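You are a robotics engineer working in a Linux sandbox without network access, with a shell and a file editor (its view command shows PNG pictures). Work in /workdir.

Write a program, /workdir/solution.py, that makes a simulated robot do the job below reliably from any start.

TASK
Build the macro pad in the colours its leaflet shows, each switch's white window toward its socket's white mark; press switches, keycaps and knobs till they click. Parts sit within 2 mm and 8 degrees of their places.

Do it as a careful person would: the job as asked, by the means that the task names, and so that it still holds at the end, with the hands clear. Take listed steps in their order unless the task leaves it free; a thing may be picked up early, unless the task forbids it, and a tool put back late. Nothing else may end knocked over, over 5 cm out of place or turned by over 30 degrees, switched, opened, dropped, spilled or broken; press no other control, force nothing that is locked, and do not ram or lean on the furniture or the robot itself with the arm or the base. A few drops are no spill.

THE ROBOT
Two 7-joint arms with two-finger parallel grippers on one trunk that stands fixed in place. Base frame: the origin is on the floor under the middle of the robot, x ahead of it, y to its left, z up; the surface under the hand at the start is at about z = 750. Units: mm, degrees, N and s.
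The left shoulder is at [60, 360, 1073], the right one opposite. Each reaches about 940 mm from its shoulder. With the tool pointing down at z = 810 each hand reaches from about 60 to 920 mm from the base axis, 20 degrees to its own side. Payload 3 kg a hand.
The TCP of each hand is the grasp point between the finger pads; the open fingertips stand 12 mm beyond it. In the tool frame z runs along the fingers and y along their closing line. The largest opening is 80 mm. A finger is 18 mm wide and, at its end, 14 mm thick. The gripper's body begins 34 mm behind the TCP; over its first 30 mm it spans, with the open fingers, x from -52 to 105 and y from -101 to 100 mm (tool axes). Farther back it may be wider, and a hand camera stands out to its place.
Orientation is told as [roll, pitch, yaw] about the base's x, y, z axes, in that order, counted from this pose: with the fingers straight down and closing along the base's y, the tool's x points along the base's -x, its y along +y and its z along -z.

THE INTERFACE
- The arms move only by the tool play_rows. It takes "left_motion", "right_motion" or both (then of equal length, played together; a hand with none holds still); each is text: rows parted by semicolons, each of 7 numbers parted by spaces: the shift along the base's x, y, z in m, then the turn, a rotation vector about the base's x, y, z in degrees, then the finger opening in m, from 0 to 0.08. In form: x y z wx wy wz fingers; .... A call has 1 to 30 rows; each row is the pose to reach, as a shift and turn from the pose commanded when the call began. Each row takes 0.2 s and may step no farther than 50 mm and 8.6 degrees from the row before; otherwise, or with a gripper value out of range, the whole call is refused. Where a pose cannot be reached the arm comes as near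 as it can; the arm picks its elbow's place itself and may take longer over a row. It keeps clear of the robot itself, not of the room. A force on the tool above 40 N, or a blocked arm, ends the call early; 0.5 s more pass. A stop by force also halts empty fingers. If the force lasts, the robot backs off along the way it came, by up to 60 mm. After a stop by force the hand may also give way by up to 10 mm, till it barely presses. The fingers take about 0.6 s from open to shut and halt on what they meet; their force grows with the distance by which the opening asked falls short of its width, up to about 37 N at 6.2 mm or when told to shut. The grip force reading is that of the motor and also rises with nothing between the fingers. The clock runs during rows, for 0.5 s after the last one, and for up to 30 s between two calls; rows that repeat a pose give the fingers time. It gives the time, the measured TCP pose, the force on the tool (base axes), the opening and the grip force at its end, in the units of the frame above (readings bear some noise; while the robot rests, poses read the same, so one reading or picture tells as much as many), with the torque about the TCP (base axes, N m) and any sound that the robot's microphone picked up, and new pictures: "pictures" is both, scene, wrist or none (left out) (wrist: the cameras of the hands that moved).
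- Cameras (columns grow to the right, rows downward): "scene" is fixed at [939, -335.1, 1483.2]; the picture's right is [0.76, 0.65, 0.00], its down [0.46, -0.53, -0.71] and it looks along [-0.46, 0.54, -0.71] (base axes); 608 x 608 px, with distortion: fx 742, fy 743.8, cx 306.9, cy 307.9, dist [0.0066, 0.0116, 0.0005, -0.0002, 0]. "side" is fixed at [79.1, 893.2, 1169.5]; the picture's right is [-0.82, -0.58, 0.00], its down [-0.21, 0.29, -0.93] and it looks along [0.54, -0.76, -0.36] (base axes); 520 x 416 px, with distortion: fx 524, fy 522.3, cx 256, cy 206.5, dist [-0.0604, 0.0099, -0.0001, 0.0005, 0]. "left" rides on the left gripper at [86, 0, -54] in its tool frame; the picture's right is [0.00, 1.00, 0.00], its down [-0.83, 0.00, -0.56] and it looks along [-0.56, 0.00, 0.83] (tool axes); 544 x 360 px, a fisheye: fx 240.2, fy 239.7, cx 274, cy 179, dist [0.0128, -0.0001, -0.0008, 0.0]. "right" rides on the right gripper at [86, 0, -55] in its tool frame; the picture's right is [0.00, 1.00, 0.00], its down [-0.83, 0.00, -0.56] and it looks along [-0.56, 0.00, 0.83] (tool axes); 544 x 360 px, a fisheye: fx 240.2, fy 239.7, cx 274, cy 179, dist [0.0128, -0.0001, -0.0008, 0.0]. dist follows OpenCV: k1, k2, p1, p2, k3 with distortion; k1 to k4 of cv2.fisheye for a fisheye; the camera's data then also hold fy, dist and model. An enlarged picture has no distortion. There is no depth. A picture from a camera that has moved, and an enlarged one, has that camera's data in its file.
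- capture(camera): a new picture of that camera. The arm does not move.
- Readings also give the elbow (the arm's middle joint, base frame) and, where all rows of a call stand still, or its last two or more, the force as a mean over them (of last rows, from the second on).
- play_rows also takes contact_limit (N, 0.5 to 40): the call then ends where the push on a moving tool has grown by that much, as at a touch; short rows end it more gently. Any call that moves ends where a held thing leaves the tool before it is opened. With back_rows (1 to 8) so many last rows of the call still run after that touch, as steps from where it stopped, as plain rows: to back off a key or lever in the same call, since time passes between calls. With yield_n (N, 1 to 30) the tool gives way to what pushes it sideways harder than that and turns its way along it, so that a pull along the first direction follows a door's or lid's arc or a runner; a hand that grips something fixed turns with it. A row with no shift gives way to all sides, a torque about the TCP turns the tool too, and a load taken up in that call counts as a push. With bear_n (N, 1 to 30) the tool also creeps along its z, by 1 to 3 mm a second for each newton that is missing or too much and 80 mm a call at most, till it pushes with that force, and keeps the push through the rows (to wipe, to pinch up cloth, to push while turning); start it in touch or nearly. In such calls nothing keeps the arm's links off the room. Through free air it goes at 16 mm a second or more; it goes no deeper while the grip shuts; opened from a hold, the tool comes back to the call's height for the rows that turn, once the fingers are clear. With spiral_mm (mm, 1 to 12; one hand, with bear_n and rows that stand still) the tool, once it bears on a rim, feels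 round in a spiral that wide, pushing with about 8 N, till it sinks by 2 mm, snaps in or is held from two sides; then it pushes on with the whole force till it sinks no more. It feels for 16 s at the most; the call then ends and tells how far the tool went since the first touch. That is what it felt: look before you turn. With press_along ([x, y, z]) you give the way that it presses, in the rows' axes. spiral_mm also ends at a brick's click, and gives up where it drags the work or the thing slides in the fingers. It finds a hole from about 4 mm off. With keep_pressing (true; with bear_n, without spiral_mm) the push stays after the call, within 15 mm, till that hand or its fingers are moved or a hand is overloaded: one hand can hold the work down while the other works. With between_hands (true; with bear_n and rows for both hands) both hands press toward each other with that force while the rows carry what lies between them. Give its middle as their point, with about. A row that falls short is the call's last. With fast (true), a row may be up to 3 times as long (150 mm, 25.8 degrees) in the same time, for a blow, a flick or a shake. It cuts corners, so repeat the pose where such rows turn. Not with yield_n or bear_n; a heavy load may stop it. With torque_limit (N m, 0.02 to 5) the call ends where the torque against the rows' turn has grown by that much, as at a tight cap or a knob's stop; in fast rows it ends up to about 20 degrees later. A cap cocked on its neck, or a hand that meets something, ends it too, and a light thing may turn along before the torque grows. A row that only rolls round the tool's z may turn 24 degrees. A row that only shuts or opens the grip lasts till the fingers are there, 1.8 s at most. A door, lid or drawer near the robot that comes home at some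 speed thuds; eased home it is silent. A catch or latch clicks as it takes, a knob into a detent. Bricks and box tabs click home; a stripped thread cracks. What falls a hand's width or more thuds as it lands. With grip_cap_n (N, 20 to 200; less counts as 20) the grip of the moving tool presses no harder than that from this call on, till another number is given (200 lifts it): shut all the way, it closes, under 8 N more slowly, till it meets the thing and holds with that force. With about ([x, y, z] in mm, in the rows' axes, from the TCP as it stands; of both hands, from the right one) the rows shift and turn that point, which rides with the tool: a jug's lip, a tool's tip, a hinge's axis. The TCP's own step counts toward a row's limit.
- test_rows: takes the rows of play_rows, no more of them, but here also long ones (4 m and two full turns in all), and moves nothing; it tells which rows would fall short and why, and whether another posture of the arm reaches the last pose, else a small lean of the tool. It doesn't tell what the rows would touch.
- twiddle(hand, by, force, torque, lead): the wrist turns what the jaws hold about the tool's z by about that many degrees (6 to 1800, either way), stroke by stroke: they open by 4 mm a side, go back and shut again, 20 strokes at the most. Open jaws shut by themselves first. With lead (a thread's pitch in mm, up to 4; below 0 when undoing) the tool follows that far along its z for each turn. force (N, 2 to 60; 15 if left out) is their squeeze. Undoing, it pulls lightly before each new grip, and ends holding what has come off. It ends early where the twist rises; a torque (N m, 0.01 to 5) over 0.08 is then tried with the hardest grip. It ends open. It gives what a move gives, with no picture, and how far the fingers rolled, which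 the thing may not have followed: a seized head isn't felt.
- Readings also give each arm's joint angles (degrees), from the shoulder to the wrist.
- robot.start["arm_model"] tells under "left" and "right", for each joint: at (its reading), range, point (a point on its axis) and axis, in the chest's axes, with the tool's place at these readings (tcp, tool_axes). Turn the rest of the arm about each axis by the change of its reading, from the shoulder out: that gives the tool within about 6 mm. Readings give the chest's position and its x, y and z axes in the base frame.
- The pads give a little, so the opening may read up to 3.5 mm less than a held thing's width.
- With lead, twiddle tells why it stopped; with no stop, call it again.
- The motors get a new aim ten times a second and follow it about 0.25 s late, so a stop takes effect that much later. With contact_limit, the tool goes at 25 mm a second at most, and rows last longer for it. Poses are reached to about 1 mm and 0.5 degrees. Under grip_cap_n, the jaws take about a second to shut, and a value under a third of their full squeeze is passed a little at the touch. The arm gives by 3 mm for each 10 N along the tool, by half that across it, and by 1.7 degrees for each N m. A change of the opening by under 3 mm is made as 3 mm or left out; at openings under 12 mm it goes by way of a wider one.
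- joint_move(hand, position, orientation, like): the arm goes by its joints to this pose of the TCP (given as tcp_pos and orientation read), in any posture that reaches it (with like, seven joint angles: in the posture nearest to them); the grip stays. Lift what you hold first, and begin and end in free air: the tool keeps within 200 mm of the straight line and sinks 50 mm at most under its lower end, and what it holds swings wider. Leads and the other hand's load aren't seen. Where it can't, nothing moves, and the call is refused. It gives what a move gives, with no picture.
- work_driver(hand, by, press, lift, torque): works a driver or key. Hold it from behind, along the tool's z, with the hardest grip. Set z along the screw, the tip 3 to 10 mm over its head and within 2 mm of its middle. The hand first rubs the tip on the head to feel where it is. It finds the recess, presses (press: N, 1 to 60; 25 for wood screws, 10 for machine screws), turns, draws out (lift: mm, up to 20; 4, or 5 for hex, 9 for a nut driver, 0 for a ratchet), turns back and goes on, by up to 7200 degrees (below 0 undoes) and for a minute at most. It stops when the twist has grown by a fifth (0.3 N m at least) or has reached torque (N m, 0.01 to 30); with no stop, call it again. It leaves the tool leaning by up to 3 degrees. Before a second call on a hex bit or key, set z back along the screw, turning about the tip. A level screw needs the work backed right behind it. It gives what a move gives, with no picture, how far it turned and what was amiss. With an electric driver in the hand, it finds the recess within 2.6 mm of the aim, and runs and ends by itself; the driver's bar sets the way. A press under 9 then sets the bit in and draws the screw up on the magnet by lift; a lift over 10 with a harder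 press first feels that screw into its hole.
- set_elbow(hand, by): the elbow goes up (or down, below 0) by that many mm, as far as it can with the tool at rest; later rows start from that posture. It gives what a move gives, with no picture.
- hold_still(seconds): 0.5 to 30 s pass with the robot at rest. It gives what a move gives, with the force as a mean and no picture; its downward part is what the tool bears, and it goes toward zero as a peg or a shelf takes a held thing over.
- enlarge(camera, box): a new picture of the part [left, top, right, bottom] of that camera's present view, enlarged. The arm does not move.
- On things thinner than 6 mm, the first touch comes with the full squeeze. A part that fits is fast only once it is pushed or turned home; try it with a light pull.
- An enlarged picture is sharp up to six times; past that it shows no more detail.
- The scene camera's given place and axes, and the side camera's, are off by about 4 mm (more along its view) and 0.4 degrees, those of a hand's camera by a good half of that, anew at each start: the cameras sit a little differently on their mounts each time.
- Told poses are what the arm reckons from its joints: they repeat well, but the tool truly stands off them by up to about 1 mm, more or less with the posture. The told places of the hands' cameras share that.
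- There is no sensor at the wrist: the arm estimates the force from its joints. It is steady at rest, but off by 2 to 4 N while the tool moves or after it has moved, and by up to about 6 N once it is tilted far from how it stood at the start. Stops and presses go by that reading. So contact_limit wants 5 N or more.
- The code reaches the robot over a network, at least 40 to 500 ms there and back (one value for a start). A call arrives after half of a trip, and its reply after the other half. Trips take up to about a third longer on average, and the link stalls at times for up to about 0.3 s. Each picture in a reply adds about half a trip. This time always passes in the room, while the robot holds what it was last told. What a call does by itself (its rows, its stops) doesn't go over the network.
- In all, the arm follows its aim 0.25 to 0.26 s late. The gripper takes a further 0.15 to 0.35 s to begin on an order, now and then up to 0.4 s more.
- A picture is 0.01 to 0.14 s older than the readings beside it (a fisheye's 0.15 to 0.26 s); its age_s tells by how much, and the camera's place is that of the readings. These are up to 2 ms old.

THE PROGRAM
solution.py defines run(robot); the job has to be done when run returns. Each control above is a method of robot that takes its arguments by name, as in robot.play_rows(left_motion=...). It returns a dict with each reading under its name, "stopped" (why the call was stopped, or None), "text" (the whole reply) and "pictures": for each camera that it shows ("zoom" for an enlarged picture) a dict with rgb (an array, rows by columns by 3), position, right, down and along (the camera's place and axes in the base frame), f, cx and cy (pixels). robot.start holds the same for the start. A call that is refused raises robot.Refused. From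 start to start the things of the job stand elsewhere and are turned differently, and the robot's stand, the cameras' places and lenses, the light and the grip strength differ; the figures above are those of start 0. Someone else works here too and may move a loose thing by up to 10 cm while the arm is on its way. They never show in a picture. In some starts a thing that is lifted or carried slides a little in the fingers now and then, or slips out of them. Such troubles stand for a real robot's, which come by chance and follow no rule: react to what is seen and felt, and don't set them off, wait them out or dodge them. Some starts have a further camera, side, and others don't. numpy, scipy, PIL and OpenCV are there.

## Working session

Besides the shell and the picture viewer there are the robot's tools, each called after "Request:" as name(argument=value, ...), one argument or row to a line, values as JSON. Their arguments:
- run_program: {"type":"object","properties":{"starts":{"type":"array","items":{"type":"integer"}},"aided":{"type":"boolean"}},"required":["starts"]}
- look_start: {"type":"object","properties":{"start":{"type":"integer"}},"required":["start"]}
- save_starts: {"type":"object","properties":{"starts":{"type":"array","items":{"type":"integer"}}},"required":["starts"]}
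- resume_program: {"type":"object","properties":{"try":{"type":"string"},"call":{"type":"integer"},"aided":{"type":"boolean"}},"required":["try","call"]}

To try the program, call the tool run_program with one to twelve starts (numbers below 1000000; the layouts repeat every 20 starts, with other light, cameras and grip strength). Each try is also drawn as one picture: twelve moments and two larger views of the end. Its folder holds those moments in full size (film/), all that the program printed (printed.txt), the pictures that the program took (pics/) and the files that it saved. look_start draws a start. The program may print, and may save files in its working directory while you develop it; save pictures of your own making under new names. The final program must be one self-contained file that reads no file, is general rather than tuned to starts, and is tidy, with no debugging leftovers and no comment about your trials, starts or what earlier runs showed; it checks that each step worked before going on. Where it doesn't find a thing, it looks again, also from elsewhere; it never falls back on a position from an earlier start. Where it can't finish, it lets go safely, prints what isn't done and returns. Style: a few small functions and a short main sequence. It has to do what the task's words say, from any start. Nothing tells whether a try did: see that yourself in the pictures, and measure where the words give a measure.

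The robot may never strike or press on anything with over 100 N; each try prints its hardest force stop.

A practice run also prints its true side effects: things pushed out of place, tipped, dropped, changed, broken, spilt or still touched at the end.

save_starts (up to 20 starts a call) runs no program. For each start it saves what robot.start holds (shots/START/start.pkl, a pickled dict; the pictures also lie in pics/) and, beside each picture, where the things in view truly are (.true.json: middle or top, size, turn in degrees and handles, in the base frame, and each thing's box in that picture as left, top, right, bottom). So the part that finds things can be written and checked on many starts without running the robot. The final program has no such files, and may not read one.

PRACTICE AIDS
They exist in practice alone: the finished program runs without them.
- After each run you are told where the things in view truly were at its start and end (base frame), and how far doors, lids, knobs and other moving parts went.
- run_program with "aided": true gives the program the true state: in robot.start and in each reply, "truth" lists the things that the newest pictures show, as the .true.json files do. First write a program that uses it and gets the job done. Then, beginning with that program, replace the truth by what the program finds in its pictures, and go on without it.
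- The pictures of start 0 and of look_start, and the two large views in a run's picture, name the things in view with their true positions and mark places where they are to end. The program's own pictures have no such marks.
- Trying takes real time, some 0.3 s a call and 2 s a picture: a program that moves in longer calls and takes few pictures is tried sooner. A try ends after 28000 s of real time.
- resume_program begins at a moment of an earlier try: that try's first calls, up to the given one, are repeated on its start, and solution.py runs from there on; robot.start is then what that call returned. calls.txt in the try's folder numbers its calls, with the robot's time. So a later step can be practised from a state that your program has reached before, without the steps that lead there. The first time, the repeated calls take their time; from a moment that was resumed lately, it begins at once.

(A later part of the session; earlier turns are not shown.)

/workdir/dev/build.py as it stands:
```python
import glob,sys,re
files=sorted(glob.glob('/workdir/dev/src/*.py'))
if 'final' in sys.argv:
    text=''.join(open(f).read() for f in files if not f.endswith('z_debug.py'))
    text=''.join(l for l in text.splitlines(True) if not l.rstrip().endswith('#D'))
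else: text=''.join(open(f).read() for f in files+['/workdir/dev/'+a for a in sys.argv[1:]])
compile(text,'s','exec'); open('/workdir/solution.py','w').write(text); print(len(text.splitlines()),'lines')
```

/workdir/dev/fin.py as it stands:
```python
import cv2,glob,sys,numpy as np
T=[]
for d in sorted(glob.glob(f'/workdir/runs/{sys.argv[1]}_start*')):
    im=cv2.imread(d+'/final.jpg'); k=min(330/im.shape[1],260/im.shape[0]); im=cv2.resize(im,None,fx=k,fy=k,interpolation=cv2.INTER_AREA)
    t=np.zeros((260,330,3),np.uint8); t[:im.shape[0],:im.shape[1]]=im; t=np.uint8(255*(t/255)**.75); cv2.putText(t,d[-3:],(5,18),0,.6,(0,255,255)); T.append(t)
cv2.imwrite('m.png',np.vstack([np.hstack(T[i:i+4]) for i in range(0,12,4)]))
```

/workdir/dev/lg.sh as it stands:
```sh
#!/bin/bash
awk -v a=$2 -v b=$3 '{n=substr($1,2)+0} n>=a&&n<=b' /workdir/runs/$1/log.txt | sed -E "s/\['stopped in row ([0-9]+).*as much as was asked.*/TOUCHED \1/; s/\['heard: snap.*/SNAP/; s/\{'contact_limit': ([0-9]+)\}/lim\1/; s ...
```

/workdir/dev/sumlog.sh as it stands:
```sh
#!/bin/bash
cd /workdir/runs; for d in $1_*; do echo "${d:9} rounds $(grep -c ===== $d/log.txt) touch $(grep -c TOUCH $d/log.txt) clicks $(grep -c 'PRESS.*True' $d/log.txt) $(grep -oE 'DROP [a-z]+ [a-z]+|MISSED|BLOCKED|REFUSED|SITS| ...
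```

View /workdir/dev/m.png

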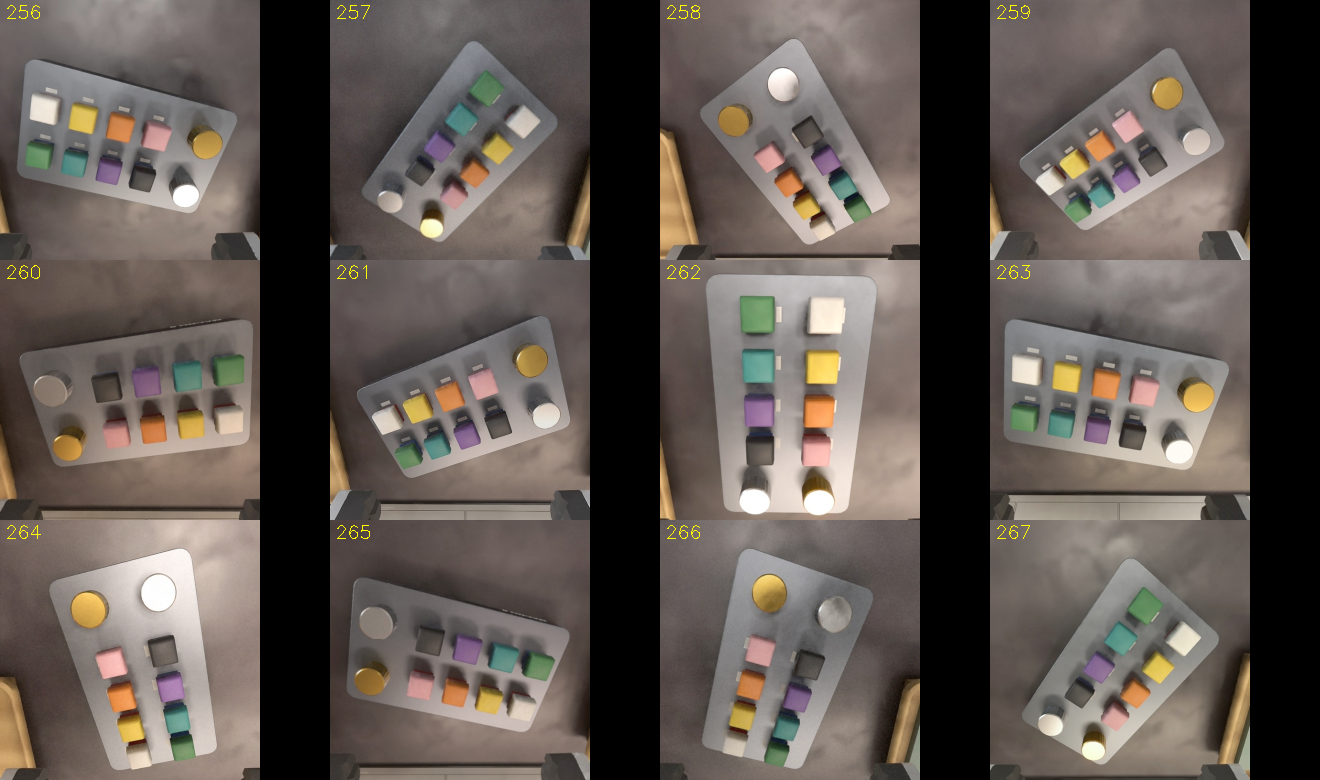

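Request:
run_program(
  starts=[268,269,270,271,272,273,274,275,276,277,278,279],
)

```text
start 268: the program ran to its end; ended at 1032 s after 511 calls; force stops 0; side effects: none; picture: runs/049_start268/film.png
truly, at the start (base frame, mm): macro pad case middle [492.0, 81.0, 767.0], turned -106.0 degrees; red key switch middle [571.0, 380.0, 788.0], turned -90.0 degrees; white keycap middle [519.0, -136.0, 779.0], turned -90.0 degrees; red key switch middle [519.0, 330.0, 788.0], turned -90.0 degrees; yellow keycap middle [571.0, -185.0, 779.0], turned -90.0 degrees; red key switch middle [571.0, 280.0, 788.0], turned -90.0 degrees; orange keycap middle [519.0, -234.0, 779.0], turned -90.0 degrees; red key switch middle [519.0, 230.0, 788.0], turned -90.0 degrees; pink keycap middle [571.0, -87.0, 779.0], turned -90.0 degrees; blue key switch middle [519.0, 380.0, 788.0], turned -90.0 degrees; green keycap middle [571.0, -234.0, 779.0], turned -90.0 degrees; blue key switch middle [571.0, 330.0, 788.0], turned -90.0 degrees; teal keycap middle [519.0, -87.0, 779.0], turned -90.0 degrees; blue key switch middle [519.0, 280.0, 788.0], turned -90.0 degrees; purple keycap middle [571.0, -136.0, 779.0], turned -90.0 degrees; blue key switch middle [571.0, 230.0, 788.0], turned -90.0 degrees
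truly, at the end (base frame, mm): macro pad case middle [493.0, 79.0, 767.0], turned -106.0 degrees; red key switch middle [520.0, 106.0, 774.0], turned -107.0 degrees; white keycap middle [527.0, 132.0, 784.0], turned -17.0 degrees; red key switch middle [527.0, 132.0, 774.0], turned -106.0 degrees; yellow keycap middle [520.0, 106.0, 784.0], turned -16.0 degrees; red key switch middle [512.0, 80.0, 774.0], turned -106.0 degrees; orange keycap middle [512.0, 80.0, 784.0], turned -107.0 degrees; red key switch middle [505.0, 54.0, 774.0], turned -107.0 degrees; pink keycap middle [505.0, 54.0, 784.0], turned -17.0 degrees; blue key switch middle [470.0, 64.0, 774.0], turned -106.0 degrees; green keycap middle [493.0, 142.0, 784.0], turned -106.0 degrees; blue key switch middle [493.0, 142.0, 774.0], turned -106.0 degrees; teal keycap middle [485.0, 116.0, 784.0], turned -106.0 degrees; blue key switch middle [485.0, 116.0, 774.0], turned -106.0 degrees; purple keycap middle [478.0, 90.0, 784.0], turned -17.0 degrees; blue key switch middle [478.0, 90.0, 774.0], turned -106.0 degrees
The macro pad is built.

start 269: the program ran to its end; ended at 1229 s after 654 calls; force stops 0; side effects: none; picture: runs/049_start269/film.png
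truly, at the start (base frame, mm): macro pad case middle [537.0, 79.0, 767.0], turned 86.0 degrees; red key switch middle [621.0, 380.0, 788.0], turned -90.0 degrees; white keycap middle [569.0, -136.0, 779.0], turned -90.0 degrees; red key switch middle [569.0, 330.0, 788.0], turned -90.0 degrees; yellow keycap middle [621.0, -185.0, 779.0], turned -90.0 degrees; red key switch middle [621.0, 280.0, 788.0], turned -90.0 degrees; orange keycap middle [569.0, -234.0, 779.0], turned -90.0 degrees; red key switch middle [569.0, 230.0, 788.0], turned -90.0 degrees; pink keycap middle [621.0, -87.0, 779.0], turned -90.0 degrees; blue key switch middle [569.0, 380.0, 788.0], turned -90.0 degrees; green keycap middle [621.0, -234.0, 779.0], turned -90.0 degrees; blue key switch middle [621.0, 330.0, 788.0], turned -90.0 degrees; teal keycap middle [569.0, -87.0, 779.0], turned -90.0 degrees; blue key switch middle [569.0, 280.0, 788.0], turned -90.0 degrees; purple keycap middle [621.0, -136.0, 779.0], turned -90.0 degrees; blue key switch middle [621.0, 230.0, 788.0], turned -90.0 degrees
truly, at the end (base frame, mm): macro pad case middle [539.0, 79.0, 767.0], turned 86.0 degrees; red key switch middle [517.0, 21.0, 774.0], turned 86.0 degrees; white keycap middle [517.0, 21.0, 784.0], turned -4.0 degrees; red key switch middle [519.0, 48.0, 774.0], turned 86.0 degrees; yellow keycap middle [519.0, 48.0, 784.0], turned -4.0 degrees; red key switch middle [521.0, 75.0, 774.0], turned 86.0 degrees; orange keycap middle [521.0, 75.0, 784.0], turned -94.0 degrees; red key switch middle [522.0, 101.0, 774.0], turned 86.0 degrees; pink keycap middle [522.0, 101.0, 784.0], turned -94.0 degrees; blue key switch middle [555.0, 45.0, 774.0], turned 86.0 degrees; green keycap middle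 [553.0, 18.0, 784.0], turned -4.0 degrees; blue key switch middle [553.0, 18.0, 774.0], turned 86.0 degrees; teal keycap middle [555.0, 45.0, 784.0], turned -94.0 degrees; blue key switch middle [558.0, 99.0, 774.0], turned 86.0 degrees; purple keycap middle [557.0, 72.0, 784.0], turned -4.0 degrees; blue key switch middle [557.0, 72.0, 774.0], turned 86.0 degrees
The macro pad is built.

start 270: the program ran to its end; ended at 846 s after 525 calls; force stops 1, the hardest at 43 N; side effects: none; picture: runs/049_start270/film.png
truly, at the start (base frame, mm): macro pad case middle [462.0, 126.0, 767.0], turned -61.0 degrees; red key switch middle [572.0, 436.0, 788.0], turned -90.0 degrees; white keycap middle [519.0, -86.0, 779.0], turned -90.0 degrees; red key switch middle [520.0, 386.0, 788.0], turned -90.0 degrees; yellow keycap middle [571.0, -135.0, 779.0], turned -90.0 degrees; red key switch middle [571.0, 336.0, 788.0], turned -90.0 degrees; orange keycap middle [519.0, -184.0, 779.0], turned -90.0 degrees; red key switch middle [519.0, 286.0, 788.0], turned -90.0 degrees; pink keycap middle [571.0, -37.0, 779.0], turned -90.0 degrees; blue key switch middle [520.0, 436.0, 788.0], turned -90.0 degrees; green keycap middle [571.0, -184.0, 779.0], turned -90.0 degrees; blue key switch middle [572.0, 386.0, 788.0], turned -90.0 degrees; teal keycap middle [519.0, -37.0, 779.0], turned -90.0 degrees; blue key switch middle [519.0, 336.0, 788.0], turned -90.0 degrees; purple keycap middle [571.0, -86.0, 779.0], turned -90.0 degrees; blue key switch middle [571.0, 286.0, 788.0], turned -90.0 degrees
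truly, at the end (base frame, mm): macro pad case middle [461.0, 126.0, 767.0], turned -61.0 degrees; red key switch middle [487.0, 116.0, 774.0], turned -61.0 degrees; white keycap middle [448.0, 187.0, 784.0], turned -151.0 degrees; red key switch middle [448.0, 187.0, 774.0], turned -61.0 degrees; yellow keycap middle [461.0, 163.0, 784.0], turned 29.0 degrees; red key switch middle [461.0, 163.0, 774.0], turned -61.0 degrees; orange keycap middle [474.0, 140.0, 784.0], turned -60.0 degrees; red key switch middle [474.0, 140.0, 774.0], turned -60.0 degrees; pink keycap middle [487.0, 116.0, 784.0], turned -61.0 degrees; blue key switch middle [416.0, 169.0, 774.0], turned -61.0 degrees; green keycap middle [416.0, 169.0, 784.0], turned -61.0 degrees; blue key switch middle [429.0, 146.0, 774.0], turned -61.0 degrees; teal keycap middle [429.0, 146.0, 784.0], turned -61.0 degrees; blue key switch middle [443.0, 122.0, 774.0], turned -61.0 degrees; purple keycap middle [443.0, 122.0, 784.0], turned 29.0 degrees; blue key switch middle [456.0, 98.0, 774.0], turned -61.0 degrees
The macro pad is built.

start 271: the program ran to its end; ended at 938 s after 549 calls; force stops 1, the hardest at 40 N; side effects: none; picture: runs/049_start271/film.png
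truly, at the start (base frame, mm): macro pad case middle [500.0, 233.0, 767.0], turned 77.0 degrees; red key switch middle [571.0, 530.0, 788.0], turned -90.0 degrees; white keycap middle [519.0, 14.0, 779.0], turned -90.0 degrees; red key switch middle [519.0, 480.0, 788.0], turned -90.0 degrees; yellow keycap middle [571.0, -35.0, 779.0], turned -90.0 degrees; red key switch middle [571.0, 430.0, 788.0], turned -90.0 degrees; orange keycap middle [519.0, -84.0, 779.0], turned -90.0 degrees; red key switch middle [519.0, 380.0, 788.0], turned -90.0 degrees; pink keycap middle [571.0, 63.0, 779.0], turned -90.0 degrees; blue key switch middle [519.0, 530.0, 788.0], turned -90.0 degrees; green keycap middle [571.0, -84.0, 779.0], turned -90.0 degrees; blue key switch middle [571.0, 480.0, 788.0], turned -90.0 degrees; teal keycap middle [519.0, 63.0, 779.0], turned -90.0 degrees; blue key switch middle [519.0, 430.0, 788.0], turned -90.0 degrees; purple keycap middle [571.0, 14.0, 779.0], turned -90.0 degrees; blue key switch middle [571.0, 380.0, 788.0], turned -90.0 degrees
truly, at the end (base frame, mm): macro pad case middle [501.0, 233.0, 767.0], turned 77.0 degrees; red key switch middle [476.0, 204.0, 774.0], turned 77.0 degrees; white keycap middle [470.0, 178.0, 784.0], turned 167.0 degrees; red key switch middle [470.0, 178.0, 774.0], turned 78.0 degrees; yellow keycap middle [476.0, 204.0, 784.0], turned 168.0 degrees; red key switch middle [482.0, 231.0, 774.0], turned 77.0 degrees; orange keycap middle [482.0, 231.0, 784.0], turned -103.0 degrees; red key switch middle [488.0, 257.0, 774.0], turned 77.0 degrees; pink keycap middle [488.0, 257.0, 784.0], turned 168.0 degrees; blue key switch middle [512.0, 196.0, 774.0], turned 77.0 degrees; green keycap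 middle [506.0, 170.0, 784.0], turned -102.0 degrees; blue key switch middle [506.0, 170.0, 774.0], turned 78.0 degrees; teal keycap middle [512.0, 196.0, 784.0], turned -102.0 degrees; blue key switch middle [523.0, 249.0, 774.0], turned 77.0 degrees; purple keycap middle [517.0, 223.0, 784.0], turned 168.0 degrees; blue key switch middle [517.0, 223.0, 774.0], turned 77.0 degrees
The macro pad is built.

start 272: the program ran to its end; ended at 1119 s after 588 calls; force stops 0; side effects: none; picture: runs/049_start272/film.png
truly, at the start (base frame, mm): macro pad case middle [547.0, 160.0, 767.0], turned -42.0 degrees; red key switch middle [624.0, 513.0, 788.0], turned -89.0 degrees; white keycap middle [569.0, -36.0, 779.0], turned -90.0 degrees; red key switch middle [573.0, 462.0, 788.0], turned -89.0 degrees; yellow keycap middle [621.0, -85.0, 779.0], turned -90.0 degrees; red key switch middle [626.0, 413.0, 788.0], turned -89.0 degrees; orange keycap middle [569.0, -134.0, 779.0], turned -90.0 degrees; red key switch middle [575.0, 362.0, 788.0], turned -89.0 degrees; pink keycap middle [621.0, 13.0, 779.0], turned -90.0 degrees; blue key switch middle [572.0, 512.0, 788.0], turned -89.0 degrees; green keycap middle [621.0, -134.0, 779.0], turned -90.0 degrees; blue key switch middle [625.0, 463.0, 788.0], turned -89.0 degrees; teal keycap middle [569.0, 13.0, 779.0], turned -90.0 degrees; blue key switch middle [574.0, 412.0, 788.0], turned -89.0 degrees; purple keycap middle [621.0, -36.0, 779.0], turned -90.0 degrees; blue key switch middle [627.0, 363.0, 788.0], turned -89.0 degrees
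truly, at the end (base frame, mm): macro pad case middle [547.0, 160.0, 767.0], turned -43.0 degrees; red key switch middle [516.0, 214.0, 774.0], turned -42.0 degrees; white keycap middle [516.0, 214.0, 784.0], turned -132.0 degrees; red key switch middle [555.0, 177.0, 774.0], turned -43.0 degrees; yellow keycap middle [535.0, 196.0, 784.0], turned -133.0 degrees; red key switch middle [535.0, 196.0, 774.0], turned -43.0 degrees; orange keycap middle [555.0, 177.0, 784.0], turned -42.0 degrees; red key switch middle [575.0, 159.0, 774.0], turned -43.0 degrees; pink keycap middle [575.0, 159.0, 784.0], turned -132.0 degrees; blue key switch middle [551.0, 133.0, 774.0], turned -43.0 degrees; green keycap middle [491.0, 188.0, 784.0], turned -42.0 degrees; blue key switch middle [491.0, 188.0, 774.0], turned -43.0 degrees; teal keycap middle [511.0, 169.0, 784.0], turned -43.0 degrees; blue key switch middle [531.0, 151.0, 774.0], turned -43.0 degrees; purple keycap middle [531.0, 151.0, 784.0], turned -133.0 degrees; blue key switch middle [511.0, 169.0, 774.0], turned -42.0 degrees
The macro pad is built.

start 273: the program ran to its end; ended at 855 s after 534 calls; force stops 1, the hardest at 40 N; side effects: none; picture: runs/049_start273/film.png
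truly, at the start (base frame, mm): macro pad case middle [586.0, 37.0, 767.0], turned -19.0 degrees; red key switch middle [677.0, 380.0, 788.0], turned -91.0 degrees; white keycap middle [619.0, -136.0, 779.0], turned -90.0 degrees; red key switch middle [624.0, 331.0, 788.0], turned -91.0 degrees; yellow keycap middle [671.0, -185.0, 779.0], turned -90.0 degrees; red key switch middle [675.0, 280.0, 788.0], turned -91.0 degrees; orange keycap middle [619.0, -234.0, 779.0], turned -90.0 degrees; red key switch middle [623.0, 231.0, 788.0], turned -91.0 degrees; pink keycap middle [671.0, -87.0, 779.0], turned -90.0 degrees; blue key switch middle [625.0, 381.0, 788.0], turned -91.0 degrees; green keycap middle [671.0, -234.0, 779.0], turned -90.0 degrees; blue key switch middle [676.0, 330.0, 788.0], turned -91.0 degrees; teal keycap middle [619.0, -87.0, 779.0], turned -90.0 degrees; blue key switch middle [624.0, 281.0, 788.0], turned -91.0 degrees; purple keycap middle [671.0, -136.0, 779.0], turned -90.0 degrees; blue key switch middle [675.0, 230.0, 788.0], turned -91.0 degrees
truly, at the end (base frame, mm): macro pad case middle [586.0, 36.0, 767.0], turned -19.0 degrees; red key switch middle [586.0, 55.0, 774.0], turned -19.0 degrees; white keycap middle [535.0, 72.0, 784.0], turned 71.0 degrees; red key switch middle [561.0, 64.0, 774.0], turned -19.0 degrees; yellow keycap middle [561.0, 64.0, 784.0], turned 71.0 degrees; red key switch middle [612.0, 46.0, 774.0], turned -19.0 degrees; orange keycap middle [586.0, 55.0, 784.0], turned 71.0 degrees; red key switch middle [535.0, 72.0, 774.0], turned -19.0 degrees; pink keycap middle [612.0, 46.0, 784.0], turned -19.0 degrees; blue key switch middle [600.0, 12.0, 774.0], turned -19.0 degrees; green keycap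 middle [523.0, 38.0, 784.0], turned -18.0 degrees; blue key switch middle [523.0, 38.0, 774.0], turned -18.0 degrees; teal keycap middle [549.0, 30.0, 784.0], turned -19.0 degrees; blue key switch middle [575.0, 21.0, 774.0], turned -19.0 degrees; purple keycap middle [575.0, 21.0, 784.0], turned -109.0 degrees; blue key switch middle [549.0, 30.0, 774.0], turned -19.0 degrees
The macro pad is built.

start 274: the program ran to its end; ended at 816 s after 524 calls; force stops 1, the hardest at 40 N; side effects: none; picture: runs/049_start274/film.png
truly, at the start (base frame, mm): macro pad case middle [551.0, 32.0, 767.0], turned -103.0 degrees; red key switch middle [571.0, 330.0, 788.0], turned -90.0 degrees; white keycap middle [519.0, -186.0, 779.0], turned -90.0 degrees; red key switch middle [519.0, 280.0, 788.0], turned -90.0 degrees; yellow keycap middle [571.0, -235.0, 779.0], turned -90.0 degrees; red key switch middle [571.0, 230.0, 788.0], turned -90.0 degrees; orange keycap middle [519.0, -284.0, 779.0], turned -90.0 degrees; red key switch middle [519.0, 180.0, 788.0], turned -90.0 degrees; pink keycap middle [571.0, -137.0, 779.0], turned -90.0 degrees; blue key switch middle [519.0, 330.0, 788.0], turned -90.0 degrees; green keycap middle [571.0, -284.0, 779.0], turned -90.0 degrees; blue key switch middle [571.0, 280.0, 788.0], turned -90.0 degrees; teal keycap middle [519.0, -137.0, 779.0], turned -90.0 degrees; blue key switch middle [519.0, 230.0, 788.0], turned -90.0 degrees; purple keycap middle [571.0, -186.0, 779.0], turned -90.0 degrees; blue key switch middle [571.0, 180.0, 788.0], turned -90.0 degrees
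truly, at the end (base frame, mm): macro pad case middle [489.0, 38.0, 767.0], turned -108.0 degrees; red key switch middle [499.0, 12.0, 774.0], turned -108.0 degrees; white keycap middle [524.0, 89.0, 784.0], turned -17.0 degrees; red key switch middle [524.0, 89.0, 774.0], turned -108.0 degrees; yellow keycap middle [516.0, 64.0, 784.0], turned -17.0 degrees; red key switch middle [516.0, 64.0, 774.0], turned -108.0 degrees; orange keycap middle [508.0, 38.0, 784.0], turned -107.0 degrees; red key switch middle [508.0, 38.0, 774.0], turned -108.0 degrees; pink keycap middle [499.0, 12.0, 784.0], turned -108.0 degrees; blue key switch middle [465.0, 23.0, 774.0], turned -108.0 degrees; green keycap middle [490.0, 100.0, 784.0], turned -107.0 degrees; blue key switch middle [473.0, 49.0, 774.0], turned -108.0 degrees; teal keycap middle [482.0, 75.0, 784.0], turned -107.0 degrees; blue key switch middle [490.0, 100.0, 774.0], turned -108.0 degrees; purple keycap middle [473.0, 49.0, 784.0], turned -18.0 degrees; blue key switch middle [482.0, 75.0, 774.0], turned -108.0 degrees
The macro pad is built.

start 275: the program ran to its end; ended at 917 s after 537 calls; force stops 0; side effects: none; picture: runs/049_start275/film.png
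truly, at the start (base frame, mm): macro pad case middle [513.0, 130.0, 767.0], turned 140.0 degrees; red key switch middle [571.0, 430.0, 788.0], turned -90.0 degrees; white keycap middle [522.0, -96.0, 779.0], turned -90.0 degrees; red key switch middle [519.0, 380.0, 788.0], turned -90.0 degrees; yellow keycap middle [574.0, -145.0, 779.0], turned -90.0 degrees; red key switch middle [571.0, 330.0, 788.0], turned -90.0 degrees; orange keycap middle [523.0, -194.0, 779.0], turned -90.0 degrees; red key switch middle [519.0, 280.0, 788.0], turned -90.0 degrees; pink keycap middle [574.0, -47.0, 779.0], turned -90.0 degrees; blue key switch middle [519.0, 430.0, 788.0], turned -90.0 degrees; green keycap middle [575.0, -194.0, 779.0], turned -90.0 degrees; blue key switch middle [571.0, 380.0, 788.0], turned -90.0 degrees; teal keycap middle [522.0, -47.0, 779.0], turned -90.0 degrees; blue key switch middle [519.0, 330.0, 788.0], turned -90.0 degrees; purple keycap middle [574.0, -96.0, 779.0], turned -90.0 degrees; blue key switch middle [571.0, 280.0, 788.0], turned -90.0 degrees
truly, at the end (base frame, mm): macro pad case middle [513.0, 130.0, 767.0], turned 139.0 degrees; red key switch middle [527.0, 94.0, 774.0], turned 139.0 degrees; white keycap middle [547.0, 77.0, 784.0], turned 50.0 degrees; red key switch middle [547.0, 77.0, 774.0], turned 140.0 degrees; yellow keycap middle [527.0, 94.0, 784.0], turned 49.0 degrees; red key switch middle [506.0, 112.0, 774.0], turned 140.0 degrees; orange keycap middle [506.0, 112.0, 784.0], turned -40.0 degrees; red key switch middle [486.0, 129.0, 774.0], turned 139.0 degrees; pink keycap middle [486.0, 129.0, 784.0], turned -131.0 degrees; blue key switch middle [550.0, 122.0, 774.0], turned 139.0 degrees; green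 keycap middle [571.0, 104.0, 784.0], turned -41.0 degrees; blue key switch middle [571.0, 104.0, 774.0], turned 139.0 degrees; teal keycap middle [550.0, 122.0, 784.0], turned -40.0 degrees; blue key switch middle [509.0, 157.0, 774.0], turned 140.0 degrees; purple keycap middle [529.0, 139.0, 784.0], turned -130.0 degrees; blue key switch middle [529.0, 139.0, 774.0], turned 140.0 degrees
The macro pad is built.

start 276: the program ran to its end; ended at 993 s after 594 calls; force stops 0; side effects: none; picture: runs/049_start276/film.png
truly, at the start (base frame, mm): macro pad case middle [466.0, 1.0, 767.0], turned 75.0 degrees; red key switch middle [573.0, 325.0, 788.0], turned -88.0 degrees; white keycap middle [519.0, -186.0, 779.0], turned -90.0 degrees; red key switch middle [522.0, 273.0, 788.0], turned -88.0 degrees; yellow keycap middle [571.0, -235.0, 779.0], turned -90.0 degrees; red key switch middle [576.0, 225.0, 788.0], turned -88.0 degrees; orange keycap middle [519.0, -284.0, 779.0], turned -90.0 degrees; red key switch middle [526.0, 173.0, 788.0], turned -88.0 degrees; pink keycap middle [571.0, -137.0, 779.0], turned -90.0 degrees; blue key switch middle [521.0, 323.0, 788.0], turned -88.0 degrees; green keycap middle [571.0, -284.0, 779.0], turned -90.0 degrees; blue key switch middle [574.0, 275.0, 788.0], turned -88.0 degrees; teal keycap middle [519.0, -137.0, 779.0], turned -90.0 degrees; blue key switch middle [524.0, 223.0, 788.0], turned -88.0 degrees; purple keycap middle [571.0, -186.0, 779.0], turned -90.0 degrees; blue key switch middle [578.0, 175.0, 788.0], turned -88.0 degrees
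truly, at the end (base frame, mm): macro pad case middle [466.0, 1.0, 767.0], turned 76.0 degrees; red key switch middle [440.0, -27.0, 774.0], turned 76.0 degrees; white keycap middle [434.0, -53.0, 784.0], turned -14.0 degrees; red key switch middle [434.0, -53.0, 774.0], turned 76.0 degrees; yellow keycap middle [440.0, -27.0, 784.0], turned -14.0 degrees; red key switch middle [447.0, -1.0, 774.0], turned 76.0 degrees; orange keycap middle [447.0, -1.0, 784.0], turned -104.0 degrees; red key switch middle [454.0, 26.0, 774.0], turned 75.0 degrees; pink keycap middle [454.0, 26.0, 784.0], turned -105.0 degrees; blue key switch middle [489.0, 17.0, 774.0], turned 75.0 degrees; green keycap middle [468.0, -62.0, 784.0], turned -104.0 degrees; blue key switch middle [468.0, -62.0, 774.0], turned 76.0 degrees; teal keycap middle [475.0, -36.0, 784.0], turned -104.0 degrees; blue key switch middle [475.0, -36.0, 774.0], turned 75.0 degrees; purple keycap middle [482.0, -10.0, 784.0], turned -15.0 degrees; blue key switch middle [482.0, -10.0, 774.0], turned 75.0 degrees
The macro pad is built.

start 277: the program ran to its end; ended at 894 s after 514 calls; force stops 0; side effects: none; picture: runs/049_start277/film.png
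truly, at the start (base frame, mm): macro pad case middle [488.0, 122.0, 767.0], turned -38.0 degrees; red key switch middle [571.0, 430.0, 788.0], turned -90.0 degrees; white keycap middle [519.0, -86.0, 779.0], turned -90.0 degrees; red key switch middle [519.0, 380.0, 788.0], turned -90.0 degrees; yellow keycap middle [571.0, -135.0, 779.0], turned -90.0 degrees; red key switch middle [571.0, 330.0, 788.0], turned -90.0 degrees; orange keycap middle [519.0, -184.0, 779.0], turned -90.0 degrees; red key switch middle [519.0, 280.0, 788.0], turned -90.0 degrees; pink keycap middle [571.0, -37.0, 779.0], turned -90.0 degrees; blue key switch middle [519.0, 430.0, 788.0], turned -90.0 degrees; green keycap middle [571.0, -184.0, 779.0], turned -90.0 degrees; blue key switch middle [571.0, 380.0, 788.0], turned -90.0 degrees; teal keycap middle [519.0, -37.0, 779.0], turned -90.0 degrees; blue key switch middle [519.0, 330.0, 788.0], turned -90.0 degrees; purple keycap middle [571.0, -86.0, 779.0], turned -90.0 degrees; blue key switch middle [571.0, 280.0, 788.0], turned -90.0 degrees
truly, at the end (base frame, mm): macro pad case middle [488.0, 121.0, 767.0], turned -38.0 degrees; red key switch middle [473.0, 156.0, 774.0], turned -38.0 degrees; white keycap middle [452.0, 172.0, 784.0], turned -129.0 degrees; red key switch middle [452.0, 172.0, 774.0], turned -38.0 degrees; yellow keycap middle [473.0, 156.0, 784.0], turned 52.0 degrees; red key switch middle [494.0, 139.0, 774.0], turned -38.0 degrees; orange keycap middle [494.0, 139.0, 784.0], turned -38.0 degrees; red key switch middle [515.0, 122.0, 774.0], turned -39.0 degrees; pink keycap middle [515.0, 122.0, 784.0], turned -129.0 degrees; blue key switch middle [450.0, 127.0, 774.0], turned -39.0 degrees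; green keycap middle [429.0, 144.0, 784.0], turned -38.0 degrees; blue key switch middle [429.0, 144.0, 774.0], turned -38.0 degrees; teal keycap middle [450.0, 127.0, 784.0], turned -38.0 degrees; blue key switch middle [493.0, 94.0, 774.0], turned -38.0 degrees; purple keycap middle [472.0, 111.0, 784.0], turned 51.0 degrees; blue key switch middle [472.0, 111.0, 774.0], turned -38.0 degrees
The macro pad is built.

start 278: the program ran to its end; ended at 962 s after 510 calls; force stops 0; side effects: none; picture: runs/049_start278/film.png
truly, at the start (base frame, mm): macro pad case middle [509.0, 0.0, 767.0], turned -147.0 degrees; red key switch middle [573.0, 341.0, 788.0], turned -89.0 degrees; white keycap middle [519.0, -186.0, 779.0], turned -90.0 degrees; red key switch middle [522.0, 291.0, 788.0], turned -89.0 degrees; yellow keycap middle [571.0, -235.0, 779.0], turned -90.0 degrees; red key switch middle [574.0, 241.0, 788.0], turned -89.0 degrees; orange keycap middle [519.0, -284.0, 779.0], turned -90.0 degrees; red key switch middle [523.0, 191.0, 788.0], turned -89.0 degrees; pink keycap middle [571.0, -137.0, 779.0], turned -90.0 degrees; blue key switch middle [521.0, 341.0, 788.0], turned -89.0 degrees; green keycap middle [571.0, -284.0, 779.0], turned -90.0 degrees; blue key switch middle [574.0, 291.0, 788.0], turned -89.0 degrees; teal keycap middle [519.0, -137.0, 779.0], turned -90.0 degrees; blue key switch middle [522.0, 241.0, 788.0], turned -89.0 degrees; purple keycap middle [571.0, -186.0, 779.0], turned -90.0 degrees; blue key switch middle [575.0, 191.0, 788.0], turned -89.0 degrees
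truly, at the end (base frame, mm): macro pad case middle [510.0, -1.0, 767.0], turned -147.0 degrees; red key switch middle [547.0, 2.0, 774.0], turned -147.0 degrees; white keycap middle [570.0, 17.0, 784.0], turned -57.0 degrees; red key switch middle [570.0, 17.0, 774.0], turned -147.0 degrees; yellow keycap middle [547.0, 2.0, 784.0], turned -57.0 degrees; red key switch middle [524.0, -13.0, 774.0], turned -147.0 degrees; orange keycap middle [524.0, -13.0, 784.0], turned -147.0 degrees; red key switch middle [502.0, -27.0, 774.0], turned -147.0 degrees; pink keycap middle [502.0, -27.0, 784.0], turned -147.0 degrees; blue key switch middle [528.0, 32.0, 774.0], turned -147.0 degrees; green keycap middle [550.0, 47.0, 784.0], turned -147.0 degrees; blue key switch middle [550.0, 47.0, 774.0], turned -147.0 degrees; teal keycap middle [528.0, 32.0, 784.0], turned -147.0 degrees; blue key switch middle [482.0, 3.0, 774.0], turned -147.0 degrees; purple keycap middle [505.0, 18.0, 784.0], turned -58.0 degrees; blue key switch middle [505.0, 18.0, 774.0], turned -147.0 degrees
The macro pad is built.

start 279: the program ran to its end; ended at 1062 s after 553 calls; force stops 1, the hardest at 46 N; side effects: none; picture: runs/049_start279/film.png
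truly, at the start (base frame, mm): macro pad case middle [478.0, 166.0, 767.0], turned 125.0 degrees; red key switch middle [574.0, 489.0, 788.0], turned -89.0 degrees; white keycap middle [519.0, -36.0, 779.0], turned -90.0 degrees; red key switch middle [523.0, 439.0, 788.0], turned -89.0 degrees; yellow keycap middle [571.0, -85.0, 779.0], turned -90.0 degrees; red key switch middle [575.0, 389.0, 788.0], turned -89.0 degrees; orange keycap middle [519.0, -134.0, 779.0], turned -90.0 degrees; red key switch middle [524.0, 339.0, 788.0], turned -89.0 degrees; pink keycap middle [571.0, 13.0, 779.0], turned -90.0 degrees; blue key switch middle [522.0, 489.0, 788.0], turned -89.0 degrees; green keycap middle [571.0, -134.0, 779.0], turned -90.0 degrees; blue key switch middle [575.0, 439.0, 788.0], turned -89.0 degrees; teal keycap middle [519.0, 13.0, 779.0], turned -90.0 degrees; blue key switch middle [523.0, 389.0, 788.0], turned -89.0 degrees; purple keycap middle [571.0, -36.0, 779.0], turned -90.0 degrees; blue key switch middle [576.0, 339.0, 788.0], turned -89.0 degrees
truly, at the end (base frame, mm): macro pad case middle [479.0, 166.0, 767.0], turned 125.0 degrees; red key switch middle [483.0, 129.0, 774.0], turned 125.0 degrees; white keycap middle [498.0, 106.0, 784.0], turned -145.0 degrees; red key switch middle [498.0, 106.0, 774.0], turned 125.0 degrees; yellow keycap middle [483.0, 129.0, 784.0], turned 35.0 degrees; red key switch middle [467.0, 151.0, 774.0], turned 125.0 degrees; orange keycap middle [467.0, 151.0, 784.0], turned -54.0 degrees; red key switch middle [452.0, 173.0, 774.0], turned 126.0 degrees; pink keycap middle [452.0, 173.0, 784.0], turned -53.0 degrees; blue key switch middle [481.0, 193.0, 774.0], turned 125.0 degrees; green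 keycap middle [528.0, 127.0, 784.0], turned -55.0 degrees; blue key switch middle [497.0, 171.0, 774.0], turned 125.0 degrees; teal keycap middle [512.0, 149.0, 784.0], turned -55.0 degrees; blue key switch middle [512.0, 149.0, 774.0], turned 125.0 degrees; purple keycap middle [497.0, 171.0, 784.0], turned -144.0 degrees; blue key switch middle [528.0, 127.0, 774.0], turned 126.0 degrees
The macro pad is built.
```

```bash
cd /workdir/dev && ./sumlog.sh 049
```

```text
268 rounds 18 touch 18 clicks 18  minheld 0.74 0.77  stop 
269 rounds 22 touch 18 clicks 18  1 DROP red switch 1 LYING 1 TURN 2 LYING 1 TURN 1 LYING 1 DROP red switch 1 LYING  minheld 0.74 0.79  stop 
270 rounds 18 touch 18 clicks 18  minheld 0.64 0.73  stop #277 
271 rounds 18 touch 19 clicks 18  minheld 0.68 0.75  stop #145 
272 rounds 19 touch 18 clicks 18  1 BLOCKED 1 LYING 1 TURN 1 LYING  minheld 0.73 0.75  stop 
273 rounds 18 touch 18 clicks 18  minheld 0.74 0.74  stop #135 
274 rounds 18 touch 18 clicks 18  minheld 0.75 0.79  stop #115 
275 rounds 18 touch 18 clicks 18  1 LYING  minheld 0.74 0.74  stop 
276 rounds 20 touch 18 clicks 18  1 LYING 1 TURN 2 LYING 1 TURN 1 LYING  minheld 0.71 0.76  stop 
277 rounds 18 touch 18 clicks 18  minheld 0.69 0.74  stop 
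278 rounds 18 touch 18 clicks 18  minheld 0.74 0.80  stop 
279 rounds 18 touch 27 clicks 18  minheld 0.64 0.65  stop #426 
```

```bash
cd /workdir/dev && grep -E "=====|in hand|TOUCH" ../runs/049_start279/log.txt | awk '/=====/{printf "\n%s %s: ", $3,$4} /in hand/{printf "(%s z%s q%s) ", $1,$6,$(NF-1)} /TOUCH/{printf "%s ", $4}' | sed 's/|r[-0-9.]*//g' | awk 'NF>6'; echo; for x in "270 277" "271 145" "273 135" "274 115" "279 426"; do set -- $x; grep "^#$2 " ../runs/049_start$1/log.txt | sed -E 's/\((left|right) hand\): the force on the tool//; s/\|[^]]*\]/]/; s/ F \[[^]]*\]//' | cut -c1-150; done; n=$(grep BLOCKED ../runs/049_start272/log.txt | cut -d' ' -f1 | tr -d '#'); ./lg.sh 049_start272 $((n-8)) $((n+8)) 110 | grep -v "option\|^#[0-9]*\. "
```

```text
red switch: (#50 z-0.01 q0.83) 3.08 5.28 2.28 
blue switch: (#163 z-0.22 q0.88) 3.02 3.02 5.42 2.82 
blue switch: (#224 z0.27 q0.85) 3.91 1.61 
silver knob: (#530 z0.16 q0.89) 9.40 8.70 9.10 2.00 

#277    . l t434 [448.50 186.70 801.90] err [ 0.1  0.4 -1.2] gap 9.90 {'bear_n': 22} ['heard: snap', 'stopped in row 6  passed its limit at 43 N (the 
#277 PRESS keycap 22 True 0.22
#145    . l t247 [488.10 258.40 785.10] err [-0.9  -0.32  5.22] gap 14.60 {'contact_limit': 7} ['stopped in row 14  passed its limit at 40 N (the read
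#145 TOUCH switch 1.94 [-0.06 -0.29 1.94] 14.60
#135    . l t216 [612.10 46.30 784.70] err [-0.4  -0.4   4.39] gap 14.50 {'contact_limit': 7} ['stopped in row 15  passed its limit at 40 N (the readi
#135 TOUCH switch 1.57 [0.03 -0.02 1.57] 14.50
#115    . l t180 [506.20 38.00 784.80] err [0. 0. 0.] gap 19.80  ['stopped in row 3  passed its limit at 40 N (the readings are from after the ']
#426    . l t819 [512.30 150.40 803.40] err [ 0.26  1.32 15.81] gap 9.90 {'contact_limit': 14} ['stopped in row 6  passed its limit at 46 N (the readi
#426 PRESS keycap 14 False 2.40
#493 rough [609.81 -147.92 775.44|r0.0 p0.0 y0.0] 0.75
#496 fine [610.18 -147.82 774.24|r0.0 p0.0 y0.0] 0.74
#500 BLOCKED 14.46 [-0.48  0.72]
#507 LYING [610.1 -147.79 782.71|r0.0 p0.0 y0.0] 0.68 tilt 1.47
#507 TRUTH []
```

```bash
cd /workdir/dev && python fin.py 049 && python build.py final && cp ../solution.py solution_v58_final.py && rm -rf src_v58_backup && cp -r src src_v58_backup && md5sum ../solution.py && python -m pyflakes ../solution.py 2>&1 | head; awk 'length>120' ../solution.py | wc -l; grep -nE "#D|note\(|show\(|open\(|pickle|import os|truth" ../solution.py; grep -n "^ *#" ../solution.py; diff solution_v56_final.py ../solution.py | grep '^>' | cut -c1-135
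```

```text
1159 lines
1794207202c1f32e7fd80ae2ed0e3c66  ../solution.py
python3.13: No module named pyflakes
0
33:# Geometry
78:# Shapes. An edge is two points and a sign: 1 if dark inside, -1 if bright inside, 0 for any change of colour.
185:# Seeing
573:# Moving
699:# Getting ready
800:# Seeking
873:# Picking up
1029:# Fitting
> def colour_cost(colour, white, kind, name):
>     """How far a colour is from the named one. Shade counts for little, and metal may glare past the camera's range."""
>     ratio = np.log((colour / white + 0.05) / (np.array(COLOURS[kind.name][name]) + 0.05))
>     if kind is KNOB:
>         ratio = np.where(colour > 248, ratio.max(-1, keepdims=True), ratio)
> def likeness(picture, white, seen, part, before=None):
>     costs = {name: colour_cost(picture, white, part.kind, name) for name in COLOURS[part.kind.name]}
>         ratio = np.log((picture / white + 0.08) / (before / white + 0.08)) * seen[..., None]
>     ringed = np.minimum(closedness(picture / white * 180, seen) / 0.08, 1)
>     colours = [patch_colour(picture, 220 + round(u), 220 + round(v), 2) for u, v in spots]
>     costs = np.array([[colour_cost(colour, paper, kind, name) for name in names] for colour in colours])
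>     colour = view.flat(pose(part.kind.middle(frame)), 7)[0].mean((0, 1))
>     least = min(colour_cost(colour, white, part.kind, name) for name in COLOURS[part.kind.name])
>     return colour_cost(colour, white, part.kind, part.colour) < min(least + 0.08, tolerance)
> 
> 
> def tinge(views, white, frame, part):
>     """The share of the pixels at this pose whose hue is the part's rather than that of wood, grey or a fellow part."""
>     patches = np.array([view.flat(pose(part.kind.middle(frame)), 9)[0] for view in views]) / white
>     fellows = COLOURS[part.kind.name]
>     costs = [np.log((patches + 0.05) / np.add(colour, 0.05)).std(-1)
>              for colour in (fellows[part.colour], WOOD, COLOURS["keycap"]["white"], *fellows.values())]
>     return (costs[0] < np.min(costs, axis=0) + 0.02).mean()
>         score = sum(likeness(picture, white, seen, part) for picture, _, seen in layers)
>     score = likeness(picture, now.hand.white, seen, part)
>         score = likeness(picture, hand.white, seen & was_seen, part, before)
>     """Looks for the part along its trail, in the trays and wherever the table has changed; then from elsewhere."""
>     for aside in ((0, 0), (-90, 60), (-30, -90)):
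>             yield from in_trays(bench, part, np.add(spot, aside))
>             and not bench.pad.explains(kind.middle(found)) and tinge(views, hand.white, found, part) > 0.08
>     slack = kind.top + FINGERTIP - kind.grip - 2
>     view = hand.look(box_corners(hand.pose @ held, 16, 16, -slack, 14))
>             for slide in np.arange(-1.5, slack, 1.5)]
>     return min(poses, key=lambda frame: bench.strain(hand, frame) + abs(yaw_of(between(hand.aim, frame))) / 60)
>         above = hand.lower(seat[2, 3] - 3, step=1.2) - 3
```

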